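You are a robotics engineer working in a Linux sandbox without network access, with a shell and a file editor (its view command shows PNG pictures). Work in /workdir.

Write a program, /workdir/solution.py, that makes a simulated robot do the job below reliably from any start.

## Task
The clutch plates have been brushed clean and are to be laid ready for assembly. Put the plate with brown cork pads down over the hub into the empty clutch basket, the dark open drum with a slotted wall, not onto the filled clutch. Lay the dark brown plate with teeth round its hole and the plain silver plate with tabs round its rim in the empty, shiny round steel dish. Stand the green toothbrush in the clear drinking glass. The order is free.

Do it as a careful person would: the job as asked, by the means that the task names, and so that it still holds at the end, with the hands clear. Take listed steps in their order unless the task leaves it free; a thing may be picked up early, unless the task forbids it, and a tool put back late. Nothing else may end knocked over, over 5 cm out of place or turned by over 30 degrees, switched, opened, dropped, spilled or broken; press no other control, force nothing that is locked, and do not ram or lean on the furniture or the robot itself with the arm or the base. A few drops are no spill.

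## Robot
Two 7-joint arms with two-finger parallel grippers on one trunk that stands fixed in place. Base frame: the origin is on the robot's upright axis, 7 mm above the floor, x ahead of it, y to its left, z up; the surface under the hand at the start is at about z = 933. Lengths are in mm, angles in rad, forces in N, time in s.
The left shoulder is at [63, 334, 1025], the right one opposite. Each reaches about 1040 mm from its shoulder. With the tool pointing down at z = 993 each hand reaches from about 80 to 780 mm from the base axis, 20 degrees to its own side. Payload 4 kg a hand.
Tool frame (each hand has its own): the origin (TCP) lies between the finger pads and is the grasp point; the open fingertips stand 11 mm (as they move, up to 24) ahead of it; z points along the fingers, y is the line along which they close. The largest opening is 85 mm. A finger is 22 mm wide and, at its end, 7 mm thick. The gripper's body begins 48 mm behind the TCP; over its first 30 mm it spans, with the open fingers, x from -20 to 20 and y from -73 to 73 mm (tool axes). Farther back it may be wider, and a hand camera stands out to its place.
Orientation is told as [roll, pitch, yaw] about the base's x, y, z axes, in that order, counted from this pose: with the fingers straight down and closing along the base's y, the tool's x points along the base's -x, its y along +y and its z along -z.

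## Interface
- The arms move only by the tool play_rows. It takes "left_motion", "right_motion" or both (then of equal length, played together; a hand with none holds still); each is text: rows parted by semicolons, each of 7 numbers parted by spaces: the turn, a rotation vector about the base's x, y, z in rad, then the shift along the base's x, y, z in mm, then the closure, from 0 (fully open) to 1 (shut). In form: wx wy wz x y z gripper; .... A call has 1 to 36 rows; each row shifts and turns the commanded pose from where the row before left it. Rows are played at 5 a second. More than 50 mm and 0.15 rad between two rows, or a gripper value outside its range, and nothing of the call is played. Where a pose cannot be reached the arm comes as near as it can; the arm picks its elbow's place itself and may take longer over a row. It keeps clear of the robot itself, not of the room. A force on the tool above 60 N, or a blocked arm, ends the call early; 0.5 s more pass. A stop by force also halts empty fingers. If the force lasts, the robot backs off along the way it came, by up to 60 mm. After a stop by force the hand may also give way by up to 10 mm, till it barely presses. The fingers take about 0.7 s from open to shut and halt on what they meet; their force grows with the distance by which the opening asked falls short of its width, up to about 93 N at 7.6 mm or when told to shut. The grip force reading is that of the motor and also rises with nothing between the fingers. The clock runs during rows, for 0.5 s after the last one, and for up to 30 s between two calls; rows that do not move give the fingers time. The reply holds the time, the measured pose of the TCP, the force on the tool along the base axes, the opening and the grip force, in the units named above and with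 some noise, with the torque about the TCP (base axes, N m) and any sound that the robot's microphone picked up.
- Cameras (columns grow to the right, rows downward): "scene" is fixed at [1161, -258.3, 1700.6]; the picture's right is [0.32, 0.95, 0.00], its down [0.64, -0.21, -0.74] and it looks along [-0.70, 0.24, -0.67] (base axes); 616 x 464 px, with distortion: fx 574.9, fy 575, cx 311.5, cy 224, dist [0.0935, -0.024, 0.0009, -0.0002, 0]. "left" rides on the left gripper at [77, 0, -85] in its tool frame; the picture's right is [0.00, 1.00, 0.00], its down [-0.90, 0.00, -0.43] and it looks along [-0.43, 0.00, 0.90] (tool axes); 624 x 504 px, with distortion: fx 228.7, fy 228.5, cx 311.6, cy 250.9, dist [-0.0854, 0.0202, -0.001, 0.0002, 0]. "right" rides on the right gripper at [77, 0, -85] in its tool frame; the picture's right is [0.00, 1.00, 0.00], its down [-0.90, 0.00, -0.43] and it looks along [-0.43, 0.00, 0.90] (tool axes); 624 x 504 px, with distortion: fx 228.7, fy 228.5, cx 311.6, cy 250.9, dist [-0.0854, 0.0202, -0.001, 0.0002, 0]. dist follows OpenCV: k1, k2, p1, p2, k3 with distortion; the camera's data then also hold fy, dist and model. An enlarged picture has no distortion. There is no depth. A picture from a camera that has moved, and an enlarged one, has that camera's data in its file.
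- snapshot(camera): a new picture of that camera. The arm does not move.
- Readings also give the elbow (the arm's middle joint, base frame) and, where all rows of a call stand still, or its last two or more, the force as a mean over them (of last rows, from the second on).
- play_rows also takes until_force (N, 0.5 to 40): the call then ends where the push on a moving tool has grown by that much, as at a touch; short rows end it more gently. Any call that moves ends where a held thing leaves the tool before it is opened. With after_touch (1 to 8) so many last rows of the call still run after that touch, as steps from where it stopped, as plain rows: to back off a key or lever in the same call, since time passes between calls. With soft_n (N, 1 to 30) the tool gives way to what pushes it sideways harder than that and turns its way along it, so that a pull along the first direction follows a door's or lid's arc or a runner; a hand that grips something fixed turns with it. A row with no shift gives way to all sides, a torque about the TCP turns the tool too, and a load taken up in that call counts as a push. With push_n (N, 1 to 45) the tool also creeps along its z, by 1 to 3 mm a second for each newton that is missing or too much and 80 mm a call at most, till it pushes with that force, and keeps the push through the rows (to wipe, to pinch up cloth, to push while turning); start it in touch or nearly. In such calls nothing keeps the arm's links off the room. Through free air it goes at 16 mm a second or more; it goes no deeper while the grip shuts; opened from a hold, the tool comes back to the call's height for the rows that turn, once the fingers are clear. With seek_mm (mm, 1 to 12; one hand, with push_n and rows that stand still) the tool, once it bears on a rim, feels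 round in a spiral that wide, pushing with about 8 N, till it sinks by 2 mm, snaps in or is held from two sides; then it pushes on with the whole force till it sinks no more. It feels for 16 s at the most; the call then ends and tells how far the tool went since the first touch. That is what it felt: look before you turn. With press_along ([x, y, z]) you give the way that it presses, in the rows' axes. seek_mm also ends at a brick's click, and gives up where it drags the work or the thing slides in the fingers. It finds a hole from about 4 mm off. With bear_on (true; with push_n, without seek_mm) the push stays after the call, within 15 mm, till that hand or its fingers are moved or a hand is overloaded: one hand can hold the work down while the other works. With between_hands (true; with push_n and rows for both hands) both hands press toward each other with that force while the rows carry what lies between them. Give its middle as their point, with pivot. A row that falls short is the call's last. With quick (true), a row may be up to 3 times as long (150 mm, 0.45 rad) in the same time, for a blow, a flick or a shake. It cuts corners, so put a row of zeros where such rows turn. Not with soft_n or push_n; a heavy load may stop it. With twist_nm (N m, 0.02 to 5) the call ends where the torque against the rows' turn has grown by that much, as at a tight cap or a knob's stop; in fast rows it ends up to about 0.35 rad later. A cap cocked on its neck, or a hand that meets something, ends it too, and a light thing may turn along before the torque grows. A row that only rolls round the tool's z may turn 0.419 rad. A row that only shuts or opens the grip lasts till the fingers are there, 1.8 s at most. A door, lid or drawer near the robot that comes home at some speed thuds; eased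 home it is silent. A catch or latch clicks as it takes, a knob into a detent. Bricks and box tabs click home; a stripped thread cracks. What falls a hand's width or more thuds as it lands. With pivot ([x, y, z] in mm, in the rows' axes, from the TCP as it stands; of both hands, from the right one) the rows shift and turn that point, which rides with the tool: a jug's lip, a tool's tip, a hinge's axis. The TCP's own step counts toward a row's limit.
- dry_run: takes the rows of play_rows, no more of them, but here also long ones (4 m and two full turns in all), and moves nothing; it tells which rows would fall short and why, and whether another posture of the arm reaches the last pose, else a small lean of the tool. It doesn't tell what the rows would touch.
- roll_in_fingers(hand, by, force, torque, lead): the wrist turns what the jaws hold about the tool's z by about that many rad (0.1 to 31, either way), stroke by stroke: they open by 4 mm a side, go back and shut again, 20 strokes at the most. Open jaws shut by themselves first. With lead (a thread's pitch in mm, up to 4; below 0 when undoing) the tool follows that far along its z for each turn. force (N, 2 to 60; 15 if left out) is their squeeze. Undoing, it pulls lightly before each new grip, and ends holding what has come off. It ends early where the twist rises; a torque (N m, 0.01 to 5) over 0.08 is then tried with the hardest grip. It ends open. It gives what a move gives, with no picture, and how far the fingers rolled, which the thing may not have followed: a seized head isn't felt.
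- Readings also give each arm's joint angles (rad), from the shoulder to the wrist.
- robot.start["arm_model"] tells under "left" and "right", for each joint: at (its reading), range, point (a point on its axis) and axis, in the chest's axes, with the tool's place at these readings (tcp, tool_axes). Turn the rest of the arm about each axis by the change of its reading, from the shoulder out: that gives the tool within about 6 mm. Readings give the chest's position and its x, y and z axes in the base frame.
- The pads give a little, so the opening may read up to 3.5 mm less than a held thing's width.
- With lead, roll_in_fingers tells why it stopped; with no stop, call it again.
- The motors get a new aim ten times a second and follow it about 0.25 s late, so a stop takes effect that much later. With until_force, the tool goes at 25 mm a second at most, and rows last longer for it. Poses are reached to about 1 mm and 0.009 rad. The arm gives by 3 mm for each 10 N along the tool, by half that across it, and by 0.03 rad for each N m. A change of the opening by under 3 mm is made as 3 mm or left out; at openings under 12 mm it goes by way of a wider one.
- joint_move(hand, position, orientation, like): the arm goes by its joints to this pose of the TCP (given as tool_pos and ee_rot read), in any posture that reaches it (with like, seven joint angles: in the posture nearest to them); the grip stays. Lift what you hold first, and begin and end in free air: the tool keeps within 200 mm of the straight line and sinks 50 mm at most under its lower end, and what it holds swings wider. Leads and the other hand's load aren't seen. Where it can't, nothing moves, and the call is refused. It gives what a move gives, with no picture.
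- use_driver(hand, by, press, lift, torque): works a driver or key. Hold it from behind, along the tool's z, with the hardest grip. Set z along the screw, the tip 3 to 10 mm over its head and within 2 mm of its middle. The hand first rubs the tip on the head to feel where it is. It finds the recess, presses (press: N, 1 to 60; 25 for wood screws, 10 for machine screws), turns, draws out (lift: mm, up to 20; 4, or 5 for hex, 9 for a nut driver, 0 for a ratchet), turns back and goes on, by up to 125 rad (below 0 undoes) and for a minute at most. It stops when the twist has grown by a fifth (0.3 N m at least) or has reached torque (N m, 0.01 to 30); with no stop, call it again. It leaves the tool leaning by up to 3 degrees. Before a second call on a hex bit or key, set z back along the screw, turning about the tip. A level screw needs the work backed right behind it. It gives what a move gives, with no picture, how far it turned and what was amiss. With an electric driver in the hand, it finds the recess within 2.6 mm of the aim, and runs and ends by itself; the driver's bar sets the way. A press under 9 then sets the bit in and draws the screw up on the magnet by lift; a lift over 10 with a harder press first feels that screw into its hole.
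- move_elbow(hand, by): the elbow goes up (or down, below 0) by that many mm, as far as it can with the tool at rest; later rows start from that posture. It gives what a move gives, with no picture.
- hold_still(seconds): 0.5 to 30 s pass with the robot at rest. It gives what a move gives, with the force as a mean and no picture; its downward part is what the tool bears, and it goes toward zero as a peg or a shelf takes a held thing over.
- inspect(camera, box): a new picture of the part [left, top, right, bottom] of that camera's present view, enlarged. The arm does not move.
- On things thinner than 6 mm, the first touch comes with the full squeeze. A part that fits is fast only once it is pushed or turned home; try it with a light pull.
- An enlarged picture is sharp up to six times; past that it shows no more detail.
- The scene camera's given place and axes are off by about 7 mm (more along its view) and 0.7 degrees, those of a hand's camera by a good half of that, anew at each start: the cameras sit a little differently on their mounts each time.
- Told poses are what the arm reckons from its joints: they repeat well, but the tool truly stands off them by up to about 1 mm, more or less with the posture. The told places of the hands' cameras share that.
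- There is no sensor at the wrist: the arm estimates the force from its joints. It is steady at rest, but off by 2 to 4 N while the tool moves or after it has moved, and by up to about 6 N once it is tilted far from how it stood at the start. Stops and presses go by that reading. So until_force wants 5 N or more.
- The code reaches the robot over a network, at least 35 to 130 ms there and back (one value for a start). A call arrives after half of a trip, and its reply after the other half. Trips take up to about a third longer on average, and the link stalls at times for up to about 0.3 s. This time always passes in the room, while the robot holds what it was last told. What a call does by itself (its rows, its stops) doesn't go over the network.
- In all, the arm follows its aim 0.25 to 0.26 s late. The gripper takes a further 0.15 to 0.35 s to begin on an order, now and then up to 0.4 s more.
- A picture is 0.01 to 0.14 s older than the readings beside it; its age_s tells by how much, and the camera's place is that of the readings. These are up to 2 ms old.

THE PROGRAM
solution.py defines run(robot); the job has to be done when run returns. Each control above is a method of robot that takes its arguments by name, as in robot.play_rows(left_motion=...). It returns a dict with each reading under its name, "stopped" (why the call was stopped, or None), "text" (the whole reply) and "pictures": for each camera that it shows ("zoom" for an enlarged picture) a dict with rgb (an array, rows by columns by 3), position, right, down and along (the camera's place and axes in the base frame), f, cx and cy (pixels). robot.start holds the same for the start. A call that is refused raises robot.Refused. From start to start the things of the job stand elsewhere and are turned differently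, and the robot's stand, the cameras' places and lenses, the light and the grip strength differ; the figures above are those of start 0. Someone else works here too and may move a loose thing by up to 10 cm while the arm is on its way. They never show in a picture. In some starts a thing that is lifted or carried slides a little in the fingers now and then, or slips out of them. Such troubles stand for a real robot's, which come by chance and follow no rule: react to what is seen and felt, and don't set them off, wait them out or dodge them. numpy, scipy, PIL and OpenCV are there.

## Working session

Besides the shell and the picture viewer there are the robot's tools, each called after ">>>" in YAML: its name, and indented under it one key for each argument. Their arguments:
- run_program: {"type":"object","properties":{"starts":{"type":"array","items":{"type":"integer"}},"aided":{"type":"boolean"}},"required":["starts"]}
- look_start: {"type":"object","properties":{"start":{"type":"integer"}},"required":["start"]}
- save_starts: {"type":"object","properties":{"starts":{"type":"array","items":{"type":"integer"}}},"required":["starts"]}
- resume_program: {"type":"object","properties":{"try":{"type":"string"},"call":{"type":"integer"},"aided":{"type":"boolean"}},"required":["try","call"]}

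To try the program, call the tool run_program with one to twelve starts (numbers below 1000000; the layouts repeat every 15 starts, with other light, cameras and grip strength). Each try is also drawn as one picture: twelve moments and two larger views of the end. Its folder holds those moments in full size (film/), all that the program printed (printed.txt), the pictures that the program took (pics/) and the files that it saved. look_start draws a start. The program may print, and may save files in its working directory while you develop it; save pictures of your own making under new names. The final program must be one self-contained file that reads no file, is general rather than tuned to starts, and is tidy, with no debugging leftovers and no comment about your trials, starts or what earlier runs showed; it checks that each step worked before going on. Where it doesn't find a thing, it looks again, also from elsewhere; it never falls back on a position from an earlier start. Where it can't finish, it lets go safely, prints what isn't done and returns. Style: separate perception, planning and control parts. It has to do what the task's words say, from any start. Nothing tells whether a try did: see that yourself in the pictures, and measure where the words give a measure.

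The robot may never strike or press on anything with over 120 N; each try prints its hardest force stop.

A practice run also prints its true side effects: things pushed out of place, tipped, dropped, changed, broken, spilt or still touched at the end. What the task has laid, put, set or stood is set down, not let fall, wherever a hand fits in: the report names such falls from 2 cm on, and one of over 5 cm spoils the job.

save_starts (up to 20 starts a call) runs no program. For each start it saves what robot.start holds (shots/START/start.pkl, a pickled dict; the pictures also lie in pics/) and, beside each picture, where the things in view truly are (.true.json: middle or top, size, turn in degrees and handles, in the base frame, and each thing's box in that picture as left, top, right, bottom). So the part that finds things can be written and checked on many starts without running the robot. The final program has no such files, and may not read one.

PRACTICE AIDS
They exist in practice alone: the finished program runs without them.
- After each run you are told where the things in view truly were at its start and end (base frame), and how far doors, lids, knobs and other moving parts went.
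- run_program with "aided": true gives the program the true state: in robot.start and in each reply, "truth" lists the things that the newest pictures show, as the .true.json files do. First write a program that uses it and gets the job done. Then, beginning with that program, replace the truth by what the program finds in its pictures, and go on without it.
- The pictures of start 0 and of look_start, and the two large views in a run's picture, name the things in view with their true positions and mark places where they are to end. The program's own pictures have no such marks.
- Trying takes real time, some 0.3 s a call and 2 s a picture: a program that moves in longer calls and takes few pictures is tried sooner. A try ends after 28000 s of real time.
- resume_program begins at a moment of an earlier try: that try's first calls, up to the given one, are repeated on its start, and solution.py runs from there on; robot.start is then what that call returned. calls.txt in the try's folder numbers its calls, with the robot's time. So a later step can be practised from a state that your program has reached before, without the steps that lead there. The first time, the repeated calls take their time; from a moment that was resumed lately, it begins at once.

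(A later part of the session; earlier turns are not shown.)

>>> run_program:
  starts: [2,6,8,9,10,13]
  aided: true

```text
start 2: the program ran to its end; ended at 361 s after 243 calls; force stops 0; side effects: none; picture: runs/013_start2/film.png
truly, at the start (base frame, mm): cork-lined clutch plate middle [821.0, 205.0, 944.0], turned -98.0 degrees; clutch basket top [707.0, 42.0, 945.0], turned -92.0 degrees; toothed clutch plate middle [631.0, -157.0, 988.0], turned -92.0 degrees; steel parts dish middle [865.0, -3.0, 963.0], turned -92.0 degrees; tabbed clutch plate middle [651.0, 214.0, 993.0], turned -92.0 degrees; green toothbrush middle [582.0, 163.0, 950.0], turned -91.0 degrees; tumbler middle [477.0, -359.0, 988.0], turned 82.0 degrees; wood offcut middle [631.0, -157.0, 965.0], turned -2.0 degrees
truly, at the end (base frame, mm): cork-lined clutch plate middle [707.0, 40.0, 947.0], turned -33.0 degrees; clutch basket top [707.0, 41.0, 945.0], turned -91.0 degrees; toothed clutch plate middle [865.0, -10.0, 959.0], turned -116.0 degrees; steel parts dish middle [865.0, -3.0, 963.0], turned -92.0 degrees; tabbed clutch plate middle [870.0, -2.0, 957.0], turned -33.0 degrees; green toothbrush middle [558.0, 237.0, 950.0], turned -90.0 degrees; tumbler middle [477.0, -359.0, 988.0], turned 82.0 degrees
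truly, parts that move: idle screw of the near carburettor turns from 0 (shut) to 720 (open) degrees: 0 at the start, 0 to 0 on the way, 0 at the end
tabbed plate: stopped in row 7 (left hand): the held thing left the tool
cork plate: stopped in row 5 (left hand): the held thing left the tool
toothbrush: there is no room to grip the toothbrush
toothbrush: there is no room to grip the toothbrush
toothbrush: there is no room to grip the toothbrush
toothbrush: there is no room to grip the toothbrush
Not done: the toothbrush is not in the glass (there is no room to grip the toothbrush).

start 6: the program ran to its end; ended at 304 s after 239 calls; force stops 0; side effects: none; picture: runs/013_start6/film.png
truly, at the start (base frame, mm): cork-lined clutch plate middle [830.0, 246.0, 943.0], turned 6.0 degrees; clutch basket top [495.0, 167.0, 944.0], turned -88.0 degrees; toothed clutch plate middle [432.0, -35.0, 987.0], turned -88.0 degrees; steel parts dish middle [656.0, 133.0, 962.0], turned -88.0 degrees; tabbed clutch plate middle [429.0, 336.0, 992.0], turned -88.0 degrees; green toothbrush middle [300.0, 337.0, 948.0], turned -91.0 degrees; tumbler middle [441.0, -204.0, 987.0], turned -60.0 degrees; wood offcut middle [432.0, -35.0, 964.0], turned 2.0 degrees; empty clutch basket middle [495.0, 167.0, 966.0], turned -88.0 degrees; wood offcut middle [459.0, 346.0, 966.0], turned -88.0 degrees; hardwood board middle [688.0, -75.0, 947.0], turned -88.0 degrees; red rag middle [710.0, -44.0, 958.0], its own corners [[573.0, -11.0, 953.0], [652.0, -139.0, 954.0], [830.0, -118.0, 952.0], [721.0, 55.0, 953.0]], 54% lying open
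truly, at the end (base frame, mm): cork-lined clutch plate middle [495.0, 168.0, 946.0], turned -87.0 degrees; clutch basket top [495.0, 167.0, 944.0], turned -88.0 degrees; toothed clutch plate middle [657.0, 132.0, 957.0], turned -90.0 degrees; steel parts dish middle [656.0, 133.0, 962.0], turned -88.0 degrees; tabbed clutch plate middle [655.0, 129.0, 956.0], turned -51.0 degrees; green toothbrush middle [300.0, 337.0, 948.0], turned -91.0 degrees; tumbler middle [441.0, -204.0, 987.0], turned -60.0 degrees; oiling brush middle [537.0, -497.0, 949.0], turned 92.0 degrees; wood offcut middle [458.0, 346.0, 966.0], turned -88.0 degrees
truly, parts that move: idle screw of the near carburettor turns from 0 (shut) to 720 (open) degrees: 0 at the start, 0 to 0 on the way, 0 at the end
toothbrush: there is no room to grip the toothbrush
toothbrush: there is no room to grip the toothbrush
toothbrush: there is no room to grip the toothbrush
toothbrush: there is no room to grip the toothbrush
Not done: the toothbrush is not in the glass (there is no room to grip the toothbrush).

start 8: the program ran to its end; ended at 522 s after 311 calls; force stops 0; side effects: toothbrush is still touched; picture: runs/013_start8/film.png
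truly, at the start (base frame, mm): cork-lined clutch plate middle [764.0, 306.0, 939.0], turned -127.0 degrees; clutch basket top [549.0, 148.0, 941.0], turned -88.0 degrees; toothed clutch plate middle [486.0, -55.0, 983.0], turned -88.0 degrees; steel parts dish middle [710.0, 114.0, 959.0], turned -88.0 degrees; tabbed clutch plate middle [483.0, 317.0, 988.0], turned -88.0 degrees; green toothbrush middle [416.0, 104.0, 945.0], turned 123.0 degrees; tumbler middle [460.0, -360.0, 984.0], turned -53.0 degrees; wood offcut middle [486.0, -55.0, 960.0], turned 2.0 degrees; empty clutch basket middle [549.0, 148.0, 963.0], turned -88.0 degrees
truly, at the end (base frame, mm): cork-lined clutch plate middle [547.0, 149.0, 942.0], turned 92.0 degrees; clutch basket top [547.0, 148.0, 941.0], turned -88.0 degrees; toothed clutch plate middle [712.0, 112.0, 954.0], turned -101.0 degrees; steel parts dish middle [710.0, 114.0, 959.0], turned -88.0 degrees; tabbed clutch plate middle [714.0, 116.0, 952.0], turned -30.0 degrees; green toothbrush middle [417.0, 94.0, 945.0], turned 121.0 degrees; tumbler middle [460.0, -360.0, 984.0], turned -53.0 degrees; empty clutch basket middle [547.0, 148.0, 963.0], turned -88.0 degrees; wood offcut middle [486.0, -55.0, 960.0], turned 2.0 degrees; wood offcut middle [512.0, 327.0, 963.0], turned -88.0 degrees; hardwood board middle [743.0, -94.0, 944.0], turned -88.0 degrees; red rag middle [764.0, -63.0, 955.0], its own corners [[627.0, -31.0, 951.0], [706.0, -158.0, 951.0], [884.0, -137.0, 951.0], [775.0, 36.0, 949.0]], 54% lying open
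truly, parts that move: idle screw of the near carburettor turns from 0 (shut) to 720 (open) degrees: 0 at the start, 0 to 0 on the way, 0 at the end
toothbrush: the glass was not found
toothbrush: the glass is out of reach
toothbrush: the glass is out of reach
toothbrush: the glass is out of reach
toothbrush: the glass is out of reach
toothbrush: the toothbrush could not be brought into the glass
TIME LIMIT

start 9: the program ran to its end; ended at 520 s after 303 calls; force stops 0; side effects: toothbrush is still touched; picture: runs/013_start9/film.png
truly, at the start (base frame, mm): cork-lined clutch plate middle [665.0, 225.0, 941.0], turned 157.0 degrees; clutch basket top [532.0, 65.0, 942.0], turned -89.0 degrees; toothed clutch plate middle [464.0, -136.0, 985.0], turned -89.0 degrees; steel parts dish middle [693.0, 26.0, 960.0], turned -89.0 degrees; tabbed clutch plate middle [471.0, 236.0, 990.0], turned -89.0 degrees; green toothbrush middle [304.0, -36.0, 946.0], turned -77.0 degrees; tumbler middle [383.0, -430.0, 985.0], turned -41.0 degrees; wood offcut middle [464.0, -136.0, 962.0], turned 1.0 degrees; wood offcut middle [501.0, 245.0, 964.0], turned -89.0 degrees; empty clutch basket middle [532.0, 65.0, 965.0], turned -89.0 degrees
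truly, at the end (base frame, mm): cork-lined clutch plate middle [532.0, 65.0, 944.0], turned 31.0 degrees; clutch basket top [533.0, 65.0, 942.0], turned -90.0 degrees; toothed clutch plate middle [694.0, 20.0, 955.0], turned -120.0 degrees; steel parts dish middle [693.0, 26.0, 960.0], turned -89.0 degrees; tabbed clutch plate middle [697.0, 28.0, 954.0], turned -40.0 degrees; green toothbrush middle [446.0, -244.0, 1087.0], turned -67.0 degrees; tumbler middle [383.0, -430.0, 985.0], turned -41.0 degrees; wood offcut middle [464.0, -136.0, 962.0], turned 1.0 degrees; white carrier bag middle [704.0, -345.0, 950.0]; hardwood board middle [719.0, -182.0, 945.0], turned -89.0 degrees; red rag middle [742.0, -152.0, 955.0], its own corners [[606.0, -116.0, 951.0], [681.0, -246.0, 951.0], [859.0, -229.0, 951.0], [756.0, -53.0, 951.0]], 54% lying open; empty clutch basket middle [533.0, 65.0, 965.0], turned -90.0 degrees; oiling brush middle [557.0, -600.0, 947.0], turned 91.0 degrees; steel wash tray middle [663.0, -589.0, 977.0], turned -89.0 degrees
toothbrush: the toothbrush has moved
toothbrush: the toothbrush could not be brought into the glass
toothbrush: the toothbrush could not be brought into the glass
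TIME LIMIT

start 10: the program ran to its end; ended at 278 s after 201 calls; force stops 0; side effects: none; picture: runs/013_start10/film.png
truly, at the start (base frame, mm): cork-lined clutch plate middle [762.0, 183.0, 944.0], turned -64.0 degrees; clutch basket top [569.0, 64.0, 945.0], turned -95.0 degrees; toothed clutch plate middle [484.0, -130.0, 988.0], turned -95.0 degrees; steel parts dish middle [726.0, 11.0, 963.0], turned -95.0 degrees; tabbed clutch plate middle [523.0, 239.0, 993.0], turned -95.0 degrees; green toothbrush middle [419.0, 172.0, 949.0], turned 63.0 degrees; tumbler middle [498.0, -383.0, 988.0], turned 148.0 degrees; wood offcut middle [484.0, -130.0, 965.0], turned -5.0 degrees; empty clutch basket middle [569.0, 64.0, 967.0], turned -95.0 degrees
truly, at the end (base frame, mm): cork-lined clutch plate middle [569.0, 63.0, 947.0], turned -93.0 degrees; clutch basket top [570.0, 64.0, 945.0], turned -95.0 degrees; toothed clutch plate middle [727.0, 10.0, 959.0], turned -110.0 degrees; steel parts dish middle [726.0, 11.0, 963.0], turned -95.0 degrees; tabbed clutch plate middle [729.0, 11.0, 957.0], turned -29.0 degrees; green toothbrush middle [511.0, -406.0, 1035.0], turned -61.0 degrees; tumbler middle [498.0, -383.0, 988.0], turned 148.0 degrees; oiling brush middle [535.0, -600.0, 950.0], turned 85.0 degrees
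Done.

start 13: the program ran to its end; ended at 527 s after 365 calls; force stops 0; side effects: toothbrush is still touched; tabbed plate was dropped, not set down; picture: runs/013_start13/film.png
truly, at the start (base frame, mm): cork-lined clutch plate middle [741.0, 270.0, 938.0], turned 135.0 degrees; clutch basket top [535.0, 121.0, 939.0], turned -87.0 degrees; toothed clutch plate middle [474.0, -82.0, 982.0], turned -87.0 degrees; steel parts dish middle [696.0, 88.0, 957.0], turned -87.0 degrees; tabbed clutch plate middle [467.0, 289.0, 987.0], turned -87.0 degrees; green toothbrush middle [355.0, 227.0, 944.0], turned -100.0 degrees; tumbler middle [514.0, -385.0, 982.0], turned 88.0 degrees; wood offcut middle [474.0, -82.0, 959.0], turned 3.0 degrees; wood offcut middle [497.0, 299.0, 961.0], turned -87.0 degrees; empty clutch basket middle [535.0, 121.0, 962.0], turned -87.0 degrees
truly, at the end (base frame, mm): cork-lined clutch plate middle [534.0, 121.0, 941.0], turned -26.0 degrees; clutch basket top [534.0, 121.0, 939.0], turned -87.0 degrees; toothed clutch plate middle [696.0, 86.0, 951.0], turned -130.0 degrees; steel parts dish middle [696.0, 88.0, 957.0], turned -87.0 degrees; tabbed clutch plate middle [564.0, 292.0, 657.0], turned -89.0 degrees; green toothbrush middle [519.0, -411.0, 1056.0], turned -79.0 degrees; tumbler middle [514.0, -384.0, 982.0], turned 88.0 degrees; oiling brush middle [584.0, -543.0, 944.0], turned 93.0 degrees; steel wash tray middle [690.0, -528.0, 974.0], turned -87.0 degrees; white carrier bag middle [722.0, -283.0, 948.0]; wood offcut middle [474.0, -82.0, 959.0], turned 3.0 degrees; hardwood board middle [731.0, -119.0, 943.0], turned -87.0 degrees; red rag middle [752.0, -88.0, 954.0], its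 own corners [[615.0, -57.0, 950.0], [695.0, -184.0, 950.0], [872.0, -161.0, 950.0], [762.0, 11.0, 948.0]], 54% lying open
truly, parts that move: idle screw of the near carburettor turns from 0 (shut) to 720 (open) degrees: 0 at the start, 0 to 0 on the way, 0 at the end; idle screw of the far carburettor turns from 0 (shut) to 720 (open) degrees: 0 at the start, 0 to 0 on the way, 0 at the end
tabbed plate: stopped in row 7 (left hand): the held thing left the tool
tabbed plate: stopped in row 7 (left hand): the held thing left the tool
tabbed plate: the tabbed plate has moved
tabbed plate: there is no room to grip the tabbed plate
tabbed plate: there is no room to grip the tabbed plate
cork plate: the cork plate has moved
TIME LIMIT
```

```bash
cd /workdir && ls && wc -l src/*.py && cat src/e_job.py
```

```text
__pycache__
dev
pics
runs
shots
solution.py
src
start0
  168 src/a_geometry.py
  487 src/b_perception.py
  427 src/c_planning.py
  112 src/d_arm.py
  421 src/e_job.py
 1615 total
class Eye:
    """An arm's camera, and where it truly sits against its told place."""

    def __init__(self, robot, arm):
        self.robot, self.arm = robot, arm
        self.lens = robot.start["pictures"][arm.side]
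        self.mount = arm.pose.inverse() @ camera_pose(self.lens)
        self.correction, self.calibrated = Pose(np.zeros(3)), False

    def view(self, point, radius):
        """A new picture of a level disc round the point."""
        rim = (self.arm.pose @ self.mount).local(point + radius * heading(np.arange(16) * 0.39))
        pixels = rim[:, :2] / np.maximum(rim[:, 2:], 10) * self.lens["f"]
        pixels += (self.lens["cx"], self.lens["cy"])
        size = np.array(self.lens["rgb"].shape[1::-1])
        low = np.clip(pixels.min(0), 0, size - 40)
        box = np.r_[low, np.clip(pixels.max(0), low + 40, size)].astype(int).tolist()
        picture = self.robot.inspect(camera=self.arm.side, box=box)["pictures"]["zoom"]
        hand = np.vstack(hand_balls(self.arm.gap, webbed=False))
        return View(picture, self.correction, self.in_room(hand))

    def in_room(self, balls):
        return np.c_[self.arm.pose.world(balls[:, :3]), balls[:, 3]]

    def past_load(self, view):
        """The view with what the arm holds masked as well."""
        if self.arm.load:
            view.hide(self.in_room(load_balls(self.arm.load)))
        return view

    def close_up(self, thing, margin):
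        return self.past_load(self.view(middle_of(thing), OUTLINES[thing.kind].radius + margin))


class Scout:
    """Takes the hand cameras round the table and keeps the bench up to date."""

    NOMINAL_LEVEL = 938.0
    GRID = [(400, 250), (700, 250), (700, -50), (400, -50), (400, -350), (700, -350),
            (950, -50), (950, 250), (550, 450), (550, -600), (550, 100), (550, -200)]
    CALIBRATION_VIEWS = [dict(aside=70, pitch=12, distance=170),
                         dict(aside=35, pitch=48, distance=170, aim=8),
                         dict(pitch=0, distance=260, aim=0),
                         dict(aside=-35, pitch=48, distance=170, aim=8),
                         dict(aside=-70, pitch=12, distance=170)]

    def __init__(self, robot, arms):
        self.arms = arms
        self.eyes = {arm: Eye(robot, arm) for arm in arms}
        self.bench = Bench(self.NOMINAL_LEVEL)
        self.level_known = False
        self.resting = set()

    def travel(self, arm, goal):
        """Take an arm to a pose over the table, with the other one out of its way."""
        for other in self.arms:
            if other is not arm:
                self.rest(other)
        self.resting.discard(arm)
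        arm.travel(self.bench, goal)

    def rest(self, arm):
        if arm not in self.resting:
            arm.travel(self.bench, rest_pose(self.bench, arm.reach))
            self.resting.add(arm)

    def face(self, arm, point, **how):
        """Turn a camera on a point: this arm's if it can. Returns that eye, or None."""
        if arm.load:
            how.update(beside=-np.copysign(30, arm.load.p[1]), aim=0)
        for looker in [arm] if arm.load else sorted(self.arms, key=lambda other: other is not arm):
            tool = plan_view(self.bench, looker.reach, point, looker.balls(), **how)
            if tool is not None:
                self.travel(looker, tool)
                return self.eyes[looker]
        return None

    def heights(self, kind, view):
        """Between which heights a thing may seem to stand, if its size is not quite known."""
        level = self.bench.level
        doubt = 0.07 * (view.pose.p[2] - level) + (3 if self.level_known else 10)
        return level - doubt, level + doubt + (55 if kind in PLATES else 0)

    def note(self, match):
        """Enter a thing on the bench; what stands on the table is scaled to do so."""
        thing, level = match.thing, self.bench.level
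        if thing.pose.tilt < 2.5 * DEG:
            thing = thing.at(Pose(thing.p, turn(UP * thing.pose.yaw)))
        if thing.kind not in PLATES or (not thing.askew and thing.p[2] < level + 12):
            thing = match.view.at_level(thing, level)
        self.bench.put(thing)
        return thing

    def scan(self, arm, place, kinds):
        """Look over the table round a place. Returns the kinds found there."""
        point = np.array([*place[:2], self.bench.level])
        eye = self.face(arm, point, distance=380, aim=6)
        if not eye:
            return set()
        wide = eye.past_load(eye.view(point, 220))
        leads = []
        for kind in kinds:
            guess = self.bench.things.get(kind, Thing(kind, None)).at(Pose(point))
            poses = leaning_poses(point) if guess.askew else ()
            leads += [refine(wide, thing)
                      for thing in search(wide, guess, 190, self.heights(kind, wide), poses)]
        found = {}
        for lead in sorted(leads, key=lambda match: -match.support):
            thing = lead.thing
            likely = lead.support > OUTLINES[thing.kind].needs - 0.17 and lead.shown.mean() > 0.7
            if likely and thing.kind not in found and all(norm((thing.p - other.p)[:2]) > 40
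                                                          for other in found.values()):
                match = identify(eye.close_up(thing, 30), thing)
                if match:
                    found[thing.kind] = self.note(match)
        return set(found)

    def survey(self, arm):
        """Look over the table, place by place, until all things have been seen."""
        missing = {*GOALS, *GOALS.values()}
        for place in self.GRID:
            if missing:
                missing -= self.scan(arm, place, sorted(missing))

    def sight(self, arm, thing, **how):
        """Look closely at where a thing should be."""
        eye = self.face(arm, middle_of(thing), **how)
        if not eye:
            return None
        view = eye.close_up(thing, 28)
        return recognise(view, thing, 25, self.heights(thing.kind, view))

    def locate(self, arm, kind):
        """Find where a thing is now; if it is not where it was, look round for it."""
        bench, known = self.bench, self.bench.things.get(kind)
        how = dict(pitch=20, distance=260) if arm.load else {}
        match = known and self.sight(arm, known, **how)
        places = self.GRID
        if known:
            places = sorted([known.p[:2], *places], key=lambda place: norm(place - known.p[:2]))
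        for place in places[:3] if arm.load else places:
            if not match and self.scan(arm, place, [kind]):
                match = self.sight(arm, bench.things[kind], **how)
        if not match:
            if known:
                bench.things[kind] = known.at(known.pose, askew=kind in GOALS)
            raise Impasse(f"the {kind} was not found")
        thing = self.note(match)
        if kind in PLATES and thing.p[2] > bench.level + 38 and thing.pose.tilt < 5 * DEG:
            view = self.face(arm, thing.p).view(thing.p, 120)
            bench.add_block(*find_block(view, thing, bench.level))
        return thing

    def calibrate(self, arm):
        """Find the camera's true mount and the table's height from views round the basket."""
        eye = self.eyes[arm]
        if eye.calibrated:
            return
        if BASKET not in self.bench.things:
            self.locate(arm, BASKET)
        basket = self.bench.things[BASKET]
        matches = [self.sight(arm, basket, **how) for how in self.CALIBRATION_VIEWS
                   if plan_view(self.bench, arm.reach, middle_of(basket), arm.balls(), **how)]
        matches = [match for match in matches if match]
        miss = np.inf
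        if len(matches) >= 4:
            basket = matches[0].thing
            matches = [turned_like(match, basket) for match in matches]
            basket, change, miss = adjust(basket, matches, freedom(scale=0.05, mount=(4, 0.007)), 3)
        if miss > 1.2:
            self.locate(arm, BASKET)
            raise Setback("the views of the basket do not agree")
        eye.correction, eye.calibrated = eye.correction @ change, True
        self.bench.things[BASKET] = basket
        self.bench.set_level(basket.p[2])
        self.level_known = True


class Worker:
    """Picks each thing up and puts it in its place, checking every step."""

    def __init__(self, robot):
        self.robot = robot
        self.arms = [Arm(robot, side) for side in ("left", "right")]
        self.scout = Scout(robot, self.arms)
        self.bench = self.scout.bench
        self.taken_from = None
        self.failed_grips = {kind: [] for kind in GOALS}

    @property
    def eye(self):
        return self.scout.eyes[self.arm]

    def attempt(self, kind):
        """Tell whether a thing is in its place; if it is not, try once to put it there."""
        self.scout.calibrate(self.arm)
        goal = self.scout.locate(self.arm, GOALS[kind])
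        if kind == BRUSH and self.bench.at_goal(BRUSH, 110) and self.brush_stands(goal):
            return True
        thing = self.scout.locate(self.arm, kind)
        if kind in PLATES and self.bench.is_laid(thing):
            return True
        if kind == CORK and self.bench.at_goal(CORK, 20):
            self.ease_in(thing, goal)
            return False
        arm = self.handier_arm(thing)
        if arm is not self.arm:
            self.arm = arm
            self.scout.calibrate(arm)
            self.scout.locate(arm, goal.kind)
            thing = self.scout.locate(arm, kind)
        self.pick(thing)
        self.place()
        return False

    def handier_arm(self, thing):
        """The arm at work, unless the other one has it much easier."""
        return min(self.arms, key=lambda arm: (0 if arm is self.arm else 2.0) + plan_grip(
            self.bench, arm.reach, thing, self.failed_grips[thing.kind])[1])

    def pick(self, thing):
        arm, failed = self.arm, self.failed_grips[thing.kind]
        grip, _ = plan_grip(self.bench, arm.reach, thing, failed)
        if grip is None:
            raise Impasse(f"there is no room to grip the {thing.kind}")
        arm.opening = grip.opening
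        self.scout.travel(arm, grip.on(thing, 60))
        thing = self.look_again(thing).thing
        failed.append(grip.on(thing))
        if arm.move(grip.on(thing, 20 if thing.kind == BRUSH else 14), step=5, until_force=12):
            raise Setback("something is in the hand's way")
        thing = self.touch_down(thing, grip)
        if grip.edge is not None:
            thing = self.draw_over_edge(thing, grip)
        self.taken_from = arm.pose.raised(1.0 if thing.kind == BRUSH else BACK_OFF)
        arm.set_fingers(grip.squeeze, self.taken_from)
        arm.load = thing.at(arm.pose.inverse() @ thing.pose, askew=True)
        self.bench.absent.add(thing.kind)
        arm.move(arm.aim.raised(10 + grip.depth), step=3)
        self.check_load()
        failed.pop()

    def look_again(self, thing):
        """Match a thing that lies under the open hand; if it lies flat, at its known level."""
        view = self.eye.close_up(thing, 15)
        match = recognise(view, thing, 10, thing.p[2] + np.array([-8, 8]), shown=0.3)
        if not match or norm(match.thing.p - thing.p) > 14:
            raise Setback(f"the {thing.kind} has moved")
        match = turned_like(match, thing)
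        if thing.pose.tilt < 2.5 * DEG:
            flat = match.thing.at(Pose(match.thing.p, turn(UP * match.thing.pose.yaw)))
            match.thing = view.at_level(flat, thing.p[2])
        return match

    def touch_down(self, thing, grip):
        """Lower the open fingers onto what the thing lies on, which tells its height and size."""
        arm = self.arm
        match = self.look_again(thing)
        thing = match.thing
        for clear in (14 if thing.kind == BRUSH else 6, 3):
            arm.settle(grip.on(thing, clear))
            touched = arm.feel(grip.on(thing, -GRIP_DEPTH))
            error = arm.pose.p[2] - grip.on(thing).p[2]
            if error > 5.5:
                raise Setback(f"the fingers came down on top of the {thing.kind}")
            if not touched or (thing.askew and abs(error) > 2):
                break
            thing = match.view.at_level(match.thing, thing.p[2] + error)
            if norm(grip.on(thing).p - arm.pose.p) < 1.5:
                break
        return thing

    def draw_over_edge(self, plate, grip):
        """Draw a plate out by its hole, bit by bit, until the fingers sink beside its block."""
        arm, start, outward = self.arm, plate.p, unit(grip.edge)
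        for _ in range(16):
            if arm.pose.p[2] < grip.on(plate, -grip.depth / 2).p[2]:
                return plate
            step = np.clip((start + grip.edge - plate.p) @ outward - 16, 4, 9)
            arm.move(grip.on(plate, 0.2).moved(outward * (step + 5)), step=3)
            plate = self.look_again(plate.at(plate.pose.moved(outward * step))).thing
            arm.settle(grip.on(plate, 1.5))
            arm.feel(grip.on(plate, -grip.depth))
        raise Setback(f"the {plate.kind} could not be drawn over the edge")

    def check_load(self):
        """Make sure that the load is held, and see how."""
        arm = self.arm
        if not arm.holds():
            raise Setback(f"the {arm.load.kind} is not in the fingers")
        if arm.load.kind in PLATES:
            held = arm.load.at(arm.pose @ arm.load.pose)
            match = follow(self.eye.view(held.p, 70), held)
            if not match:
                raise Setback(f"the {held.kind} does not sit right in the fingers")
            arm.load = held.at(arm.pose.inverse() @ match.thing.pose)

    def plan_release(self, near=None):
        release, _ = plan_release(self.bench, self.arm.reach, self.arm.load, near)
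        if release is None:
            raise Setback(f"the {GOALS[self.arm.load.kind]} is out of reach")
        return release

    def sees_goal(self):
        """Whether the load's goal is still under it."""
        goal = self.bench.things[GOALS[self.arm.load.kind]]
        match = follow_goal(self.eye.close_up(goal, 10), goal)
        if match and goal.kind == BASKET:
            self.bench.put(match.thing)
        return bool(match)

    def bring_down(self):
        """Bring the load to where it can be let go. False if its goal is not there."""
        arm = self.arm
        release = self.plan_release()
        self.scout.travel(arm, way_in(self.bench, arm.load, release)[0])
        self.check_load()
        if not self.sees_goal():
            return False
        release = self.plan_release(release)
        way = way_in(self.bench, arm.load, release)
        arm.move(*way, release, step=5, until_force=8)
        if arm.pose.p[2] > release.p[2] + 5 or not self.sees_goal():
            arm.move(*way[::-1], step=10)
            return False
        if arm.load.kind == CORK:
            self.line_up(release)
        return True

    def line_up(self, release):
        """Bring the held plate's middle and tabs exactly over the hub and the slots."""
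        arm = self.arm
        for _ in range(3):
            self.check_load()
            release = self.plan_release(release)
            now, wanted = arm.pose @ arm.load.pose, release @ arm.load.pose
            if norm((wanted.p - now.p)[:2]) < 0.4 and abs(wrap(wanted.yaw - now.yaw)) < 0.007:
                break
            arm.settle(release)

    def place(self):
        arm = self.arm
        kind = arm.load.kind
        for _ in range(3):
            if self.bring_down():
                break
            self.scout.locate(arm, GOALS[kind])
        else:
            raise Setback(f"the {kind} could not be brought into the {GOALS[kind]}")
        self.let_go({CORK: 4.5, BRUSH: 10}.get(kind, 8))
        back = -arm.aim.R[:, 2] * 45 + UP * 15 if kind == BRUSH else UP * 45
        arm.move(arm.reach.within(arm.aim.moved(back)), step=12)
        arm.opening = WIDE_OPEN

    def let_go(self, wider):
        arm = self.arm
        pose = arm.pose @ arm.load.pose
        self.bench.put(arm.load.at(Pose(pose.p, turn(UP * pose.yaw))
                                   if arm.load.kind in PLATES else pose))
        arm.load = None
        arm.set_fingers(arm.gap + wider)

    def brush_stands(self, glass):
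        """Look from two sides whether the brush stands in the glass."""
        point, views = glass.p + UP * 80, []
        for aside in (40, -40):
            eye = self.scout.face(self.arm, point, aside=aside, pitch=35, distance=280, aim=5)
            if eye:
                views.append(eye.view(point, 100))
        return bool(views) and stands_in(views, glass) > 0.85

    def ease_in(self, plate, basket):
        raise Impasse("the cork plate has not sunk into the basket")

    def recover(self):
        """After a setback: put back what is still held, and get clear."""
        arm = self.arm
        with suppress(Setback, self.robot.Refused):
            if arm.load and arm.holds():
                if norm(arm.pose.p - self.taken_from.p) > 30:
                    self.scout.travel(arm, self.taken_from.raised(40))
                arm.feel(self.taken_from, step=4)
        with suppress(Setback, self.robot.Refused):
            if arm.load:
                self.let_go(6 if arm.holds() else 13)
        with suppress(Setback, self.robot.Refused):
            if self.bench.clearance(arm.pose, arm.balls()) < 40:
                arm.move(arm.reach.within(arm.aim.raised(60)), step=12)
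        arm.opening = WIDE_OPEN

    def work_at(self, kind, attempts):
        """Try to put a thing in its place. Returns None if it is there, else what went wrong."""
        trouble, impasses = "it did not stay there", 0
        for _ in range(attempts):
            try:
                if self.attempt(kind):
                    return None
            except (Setback, self.robot.Refused) as setback:
                trouble, impasses = str(setback), impasses + isinstance(setback, Impasse)
                print(f"{kind}: {trouble}")
                self.recover()
            if impasses > 1:
                break
        return trouble


def run(robot):
    worker = Worker(robot)
    with suppress(Setback, robot.Refused):
        worker.scout.survey(worker.arm)
    undone = dict.fromkeys(GOALS)
    for attempts in (8, 5):
        undone = {kind: trouble for kind in undone if (trouble := worker.work_at(kind, attempts))}
    for arm in worker.arms:
        with suppress(Setback, robot.Refused):
            worker.scout.rest(arm)
    for kind, trouble in undone.items():
        print(f"Not done: the {kind} is not in the {GOALS[kind]} ({trouble}).")
    if not undone:
        print("Done.")
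```

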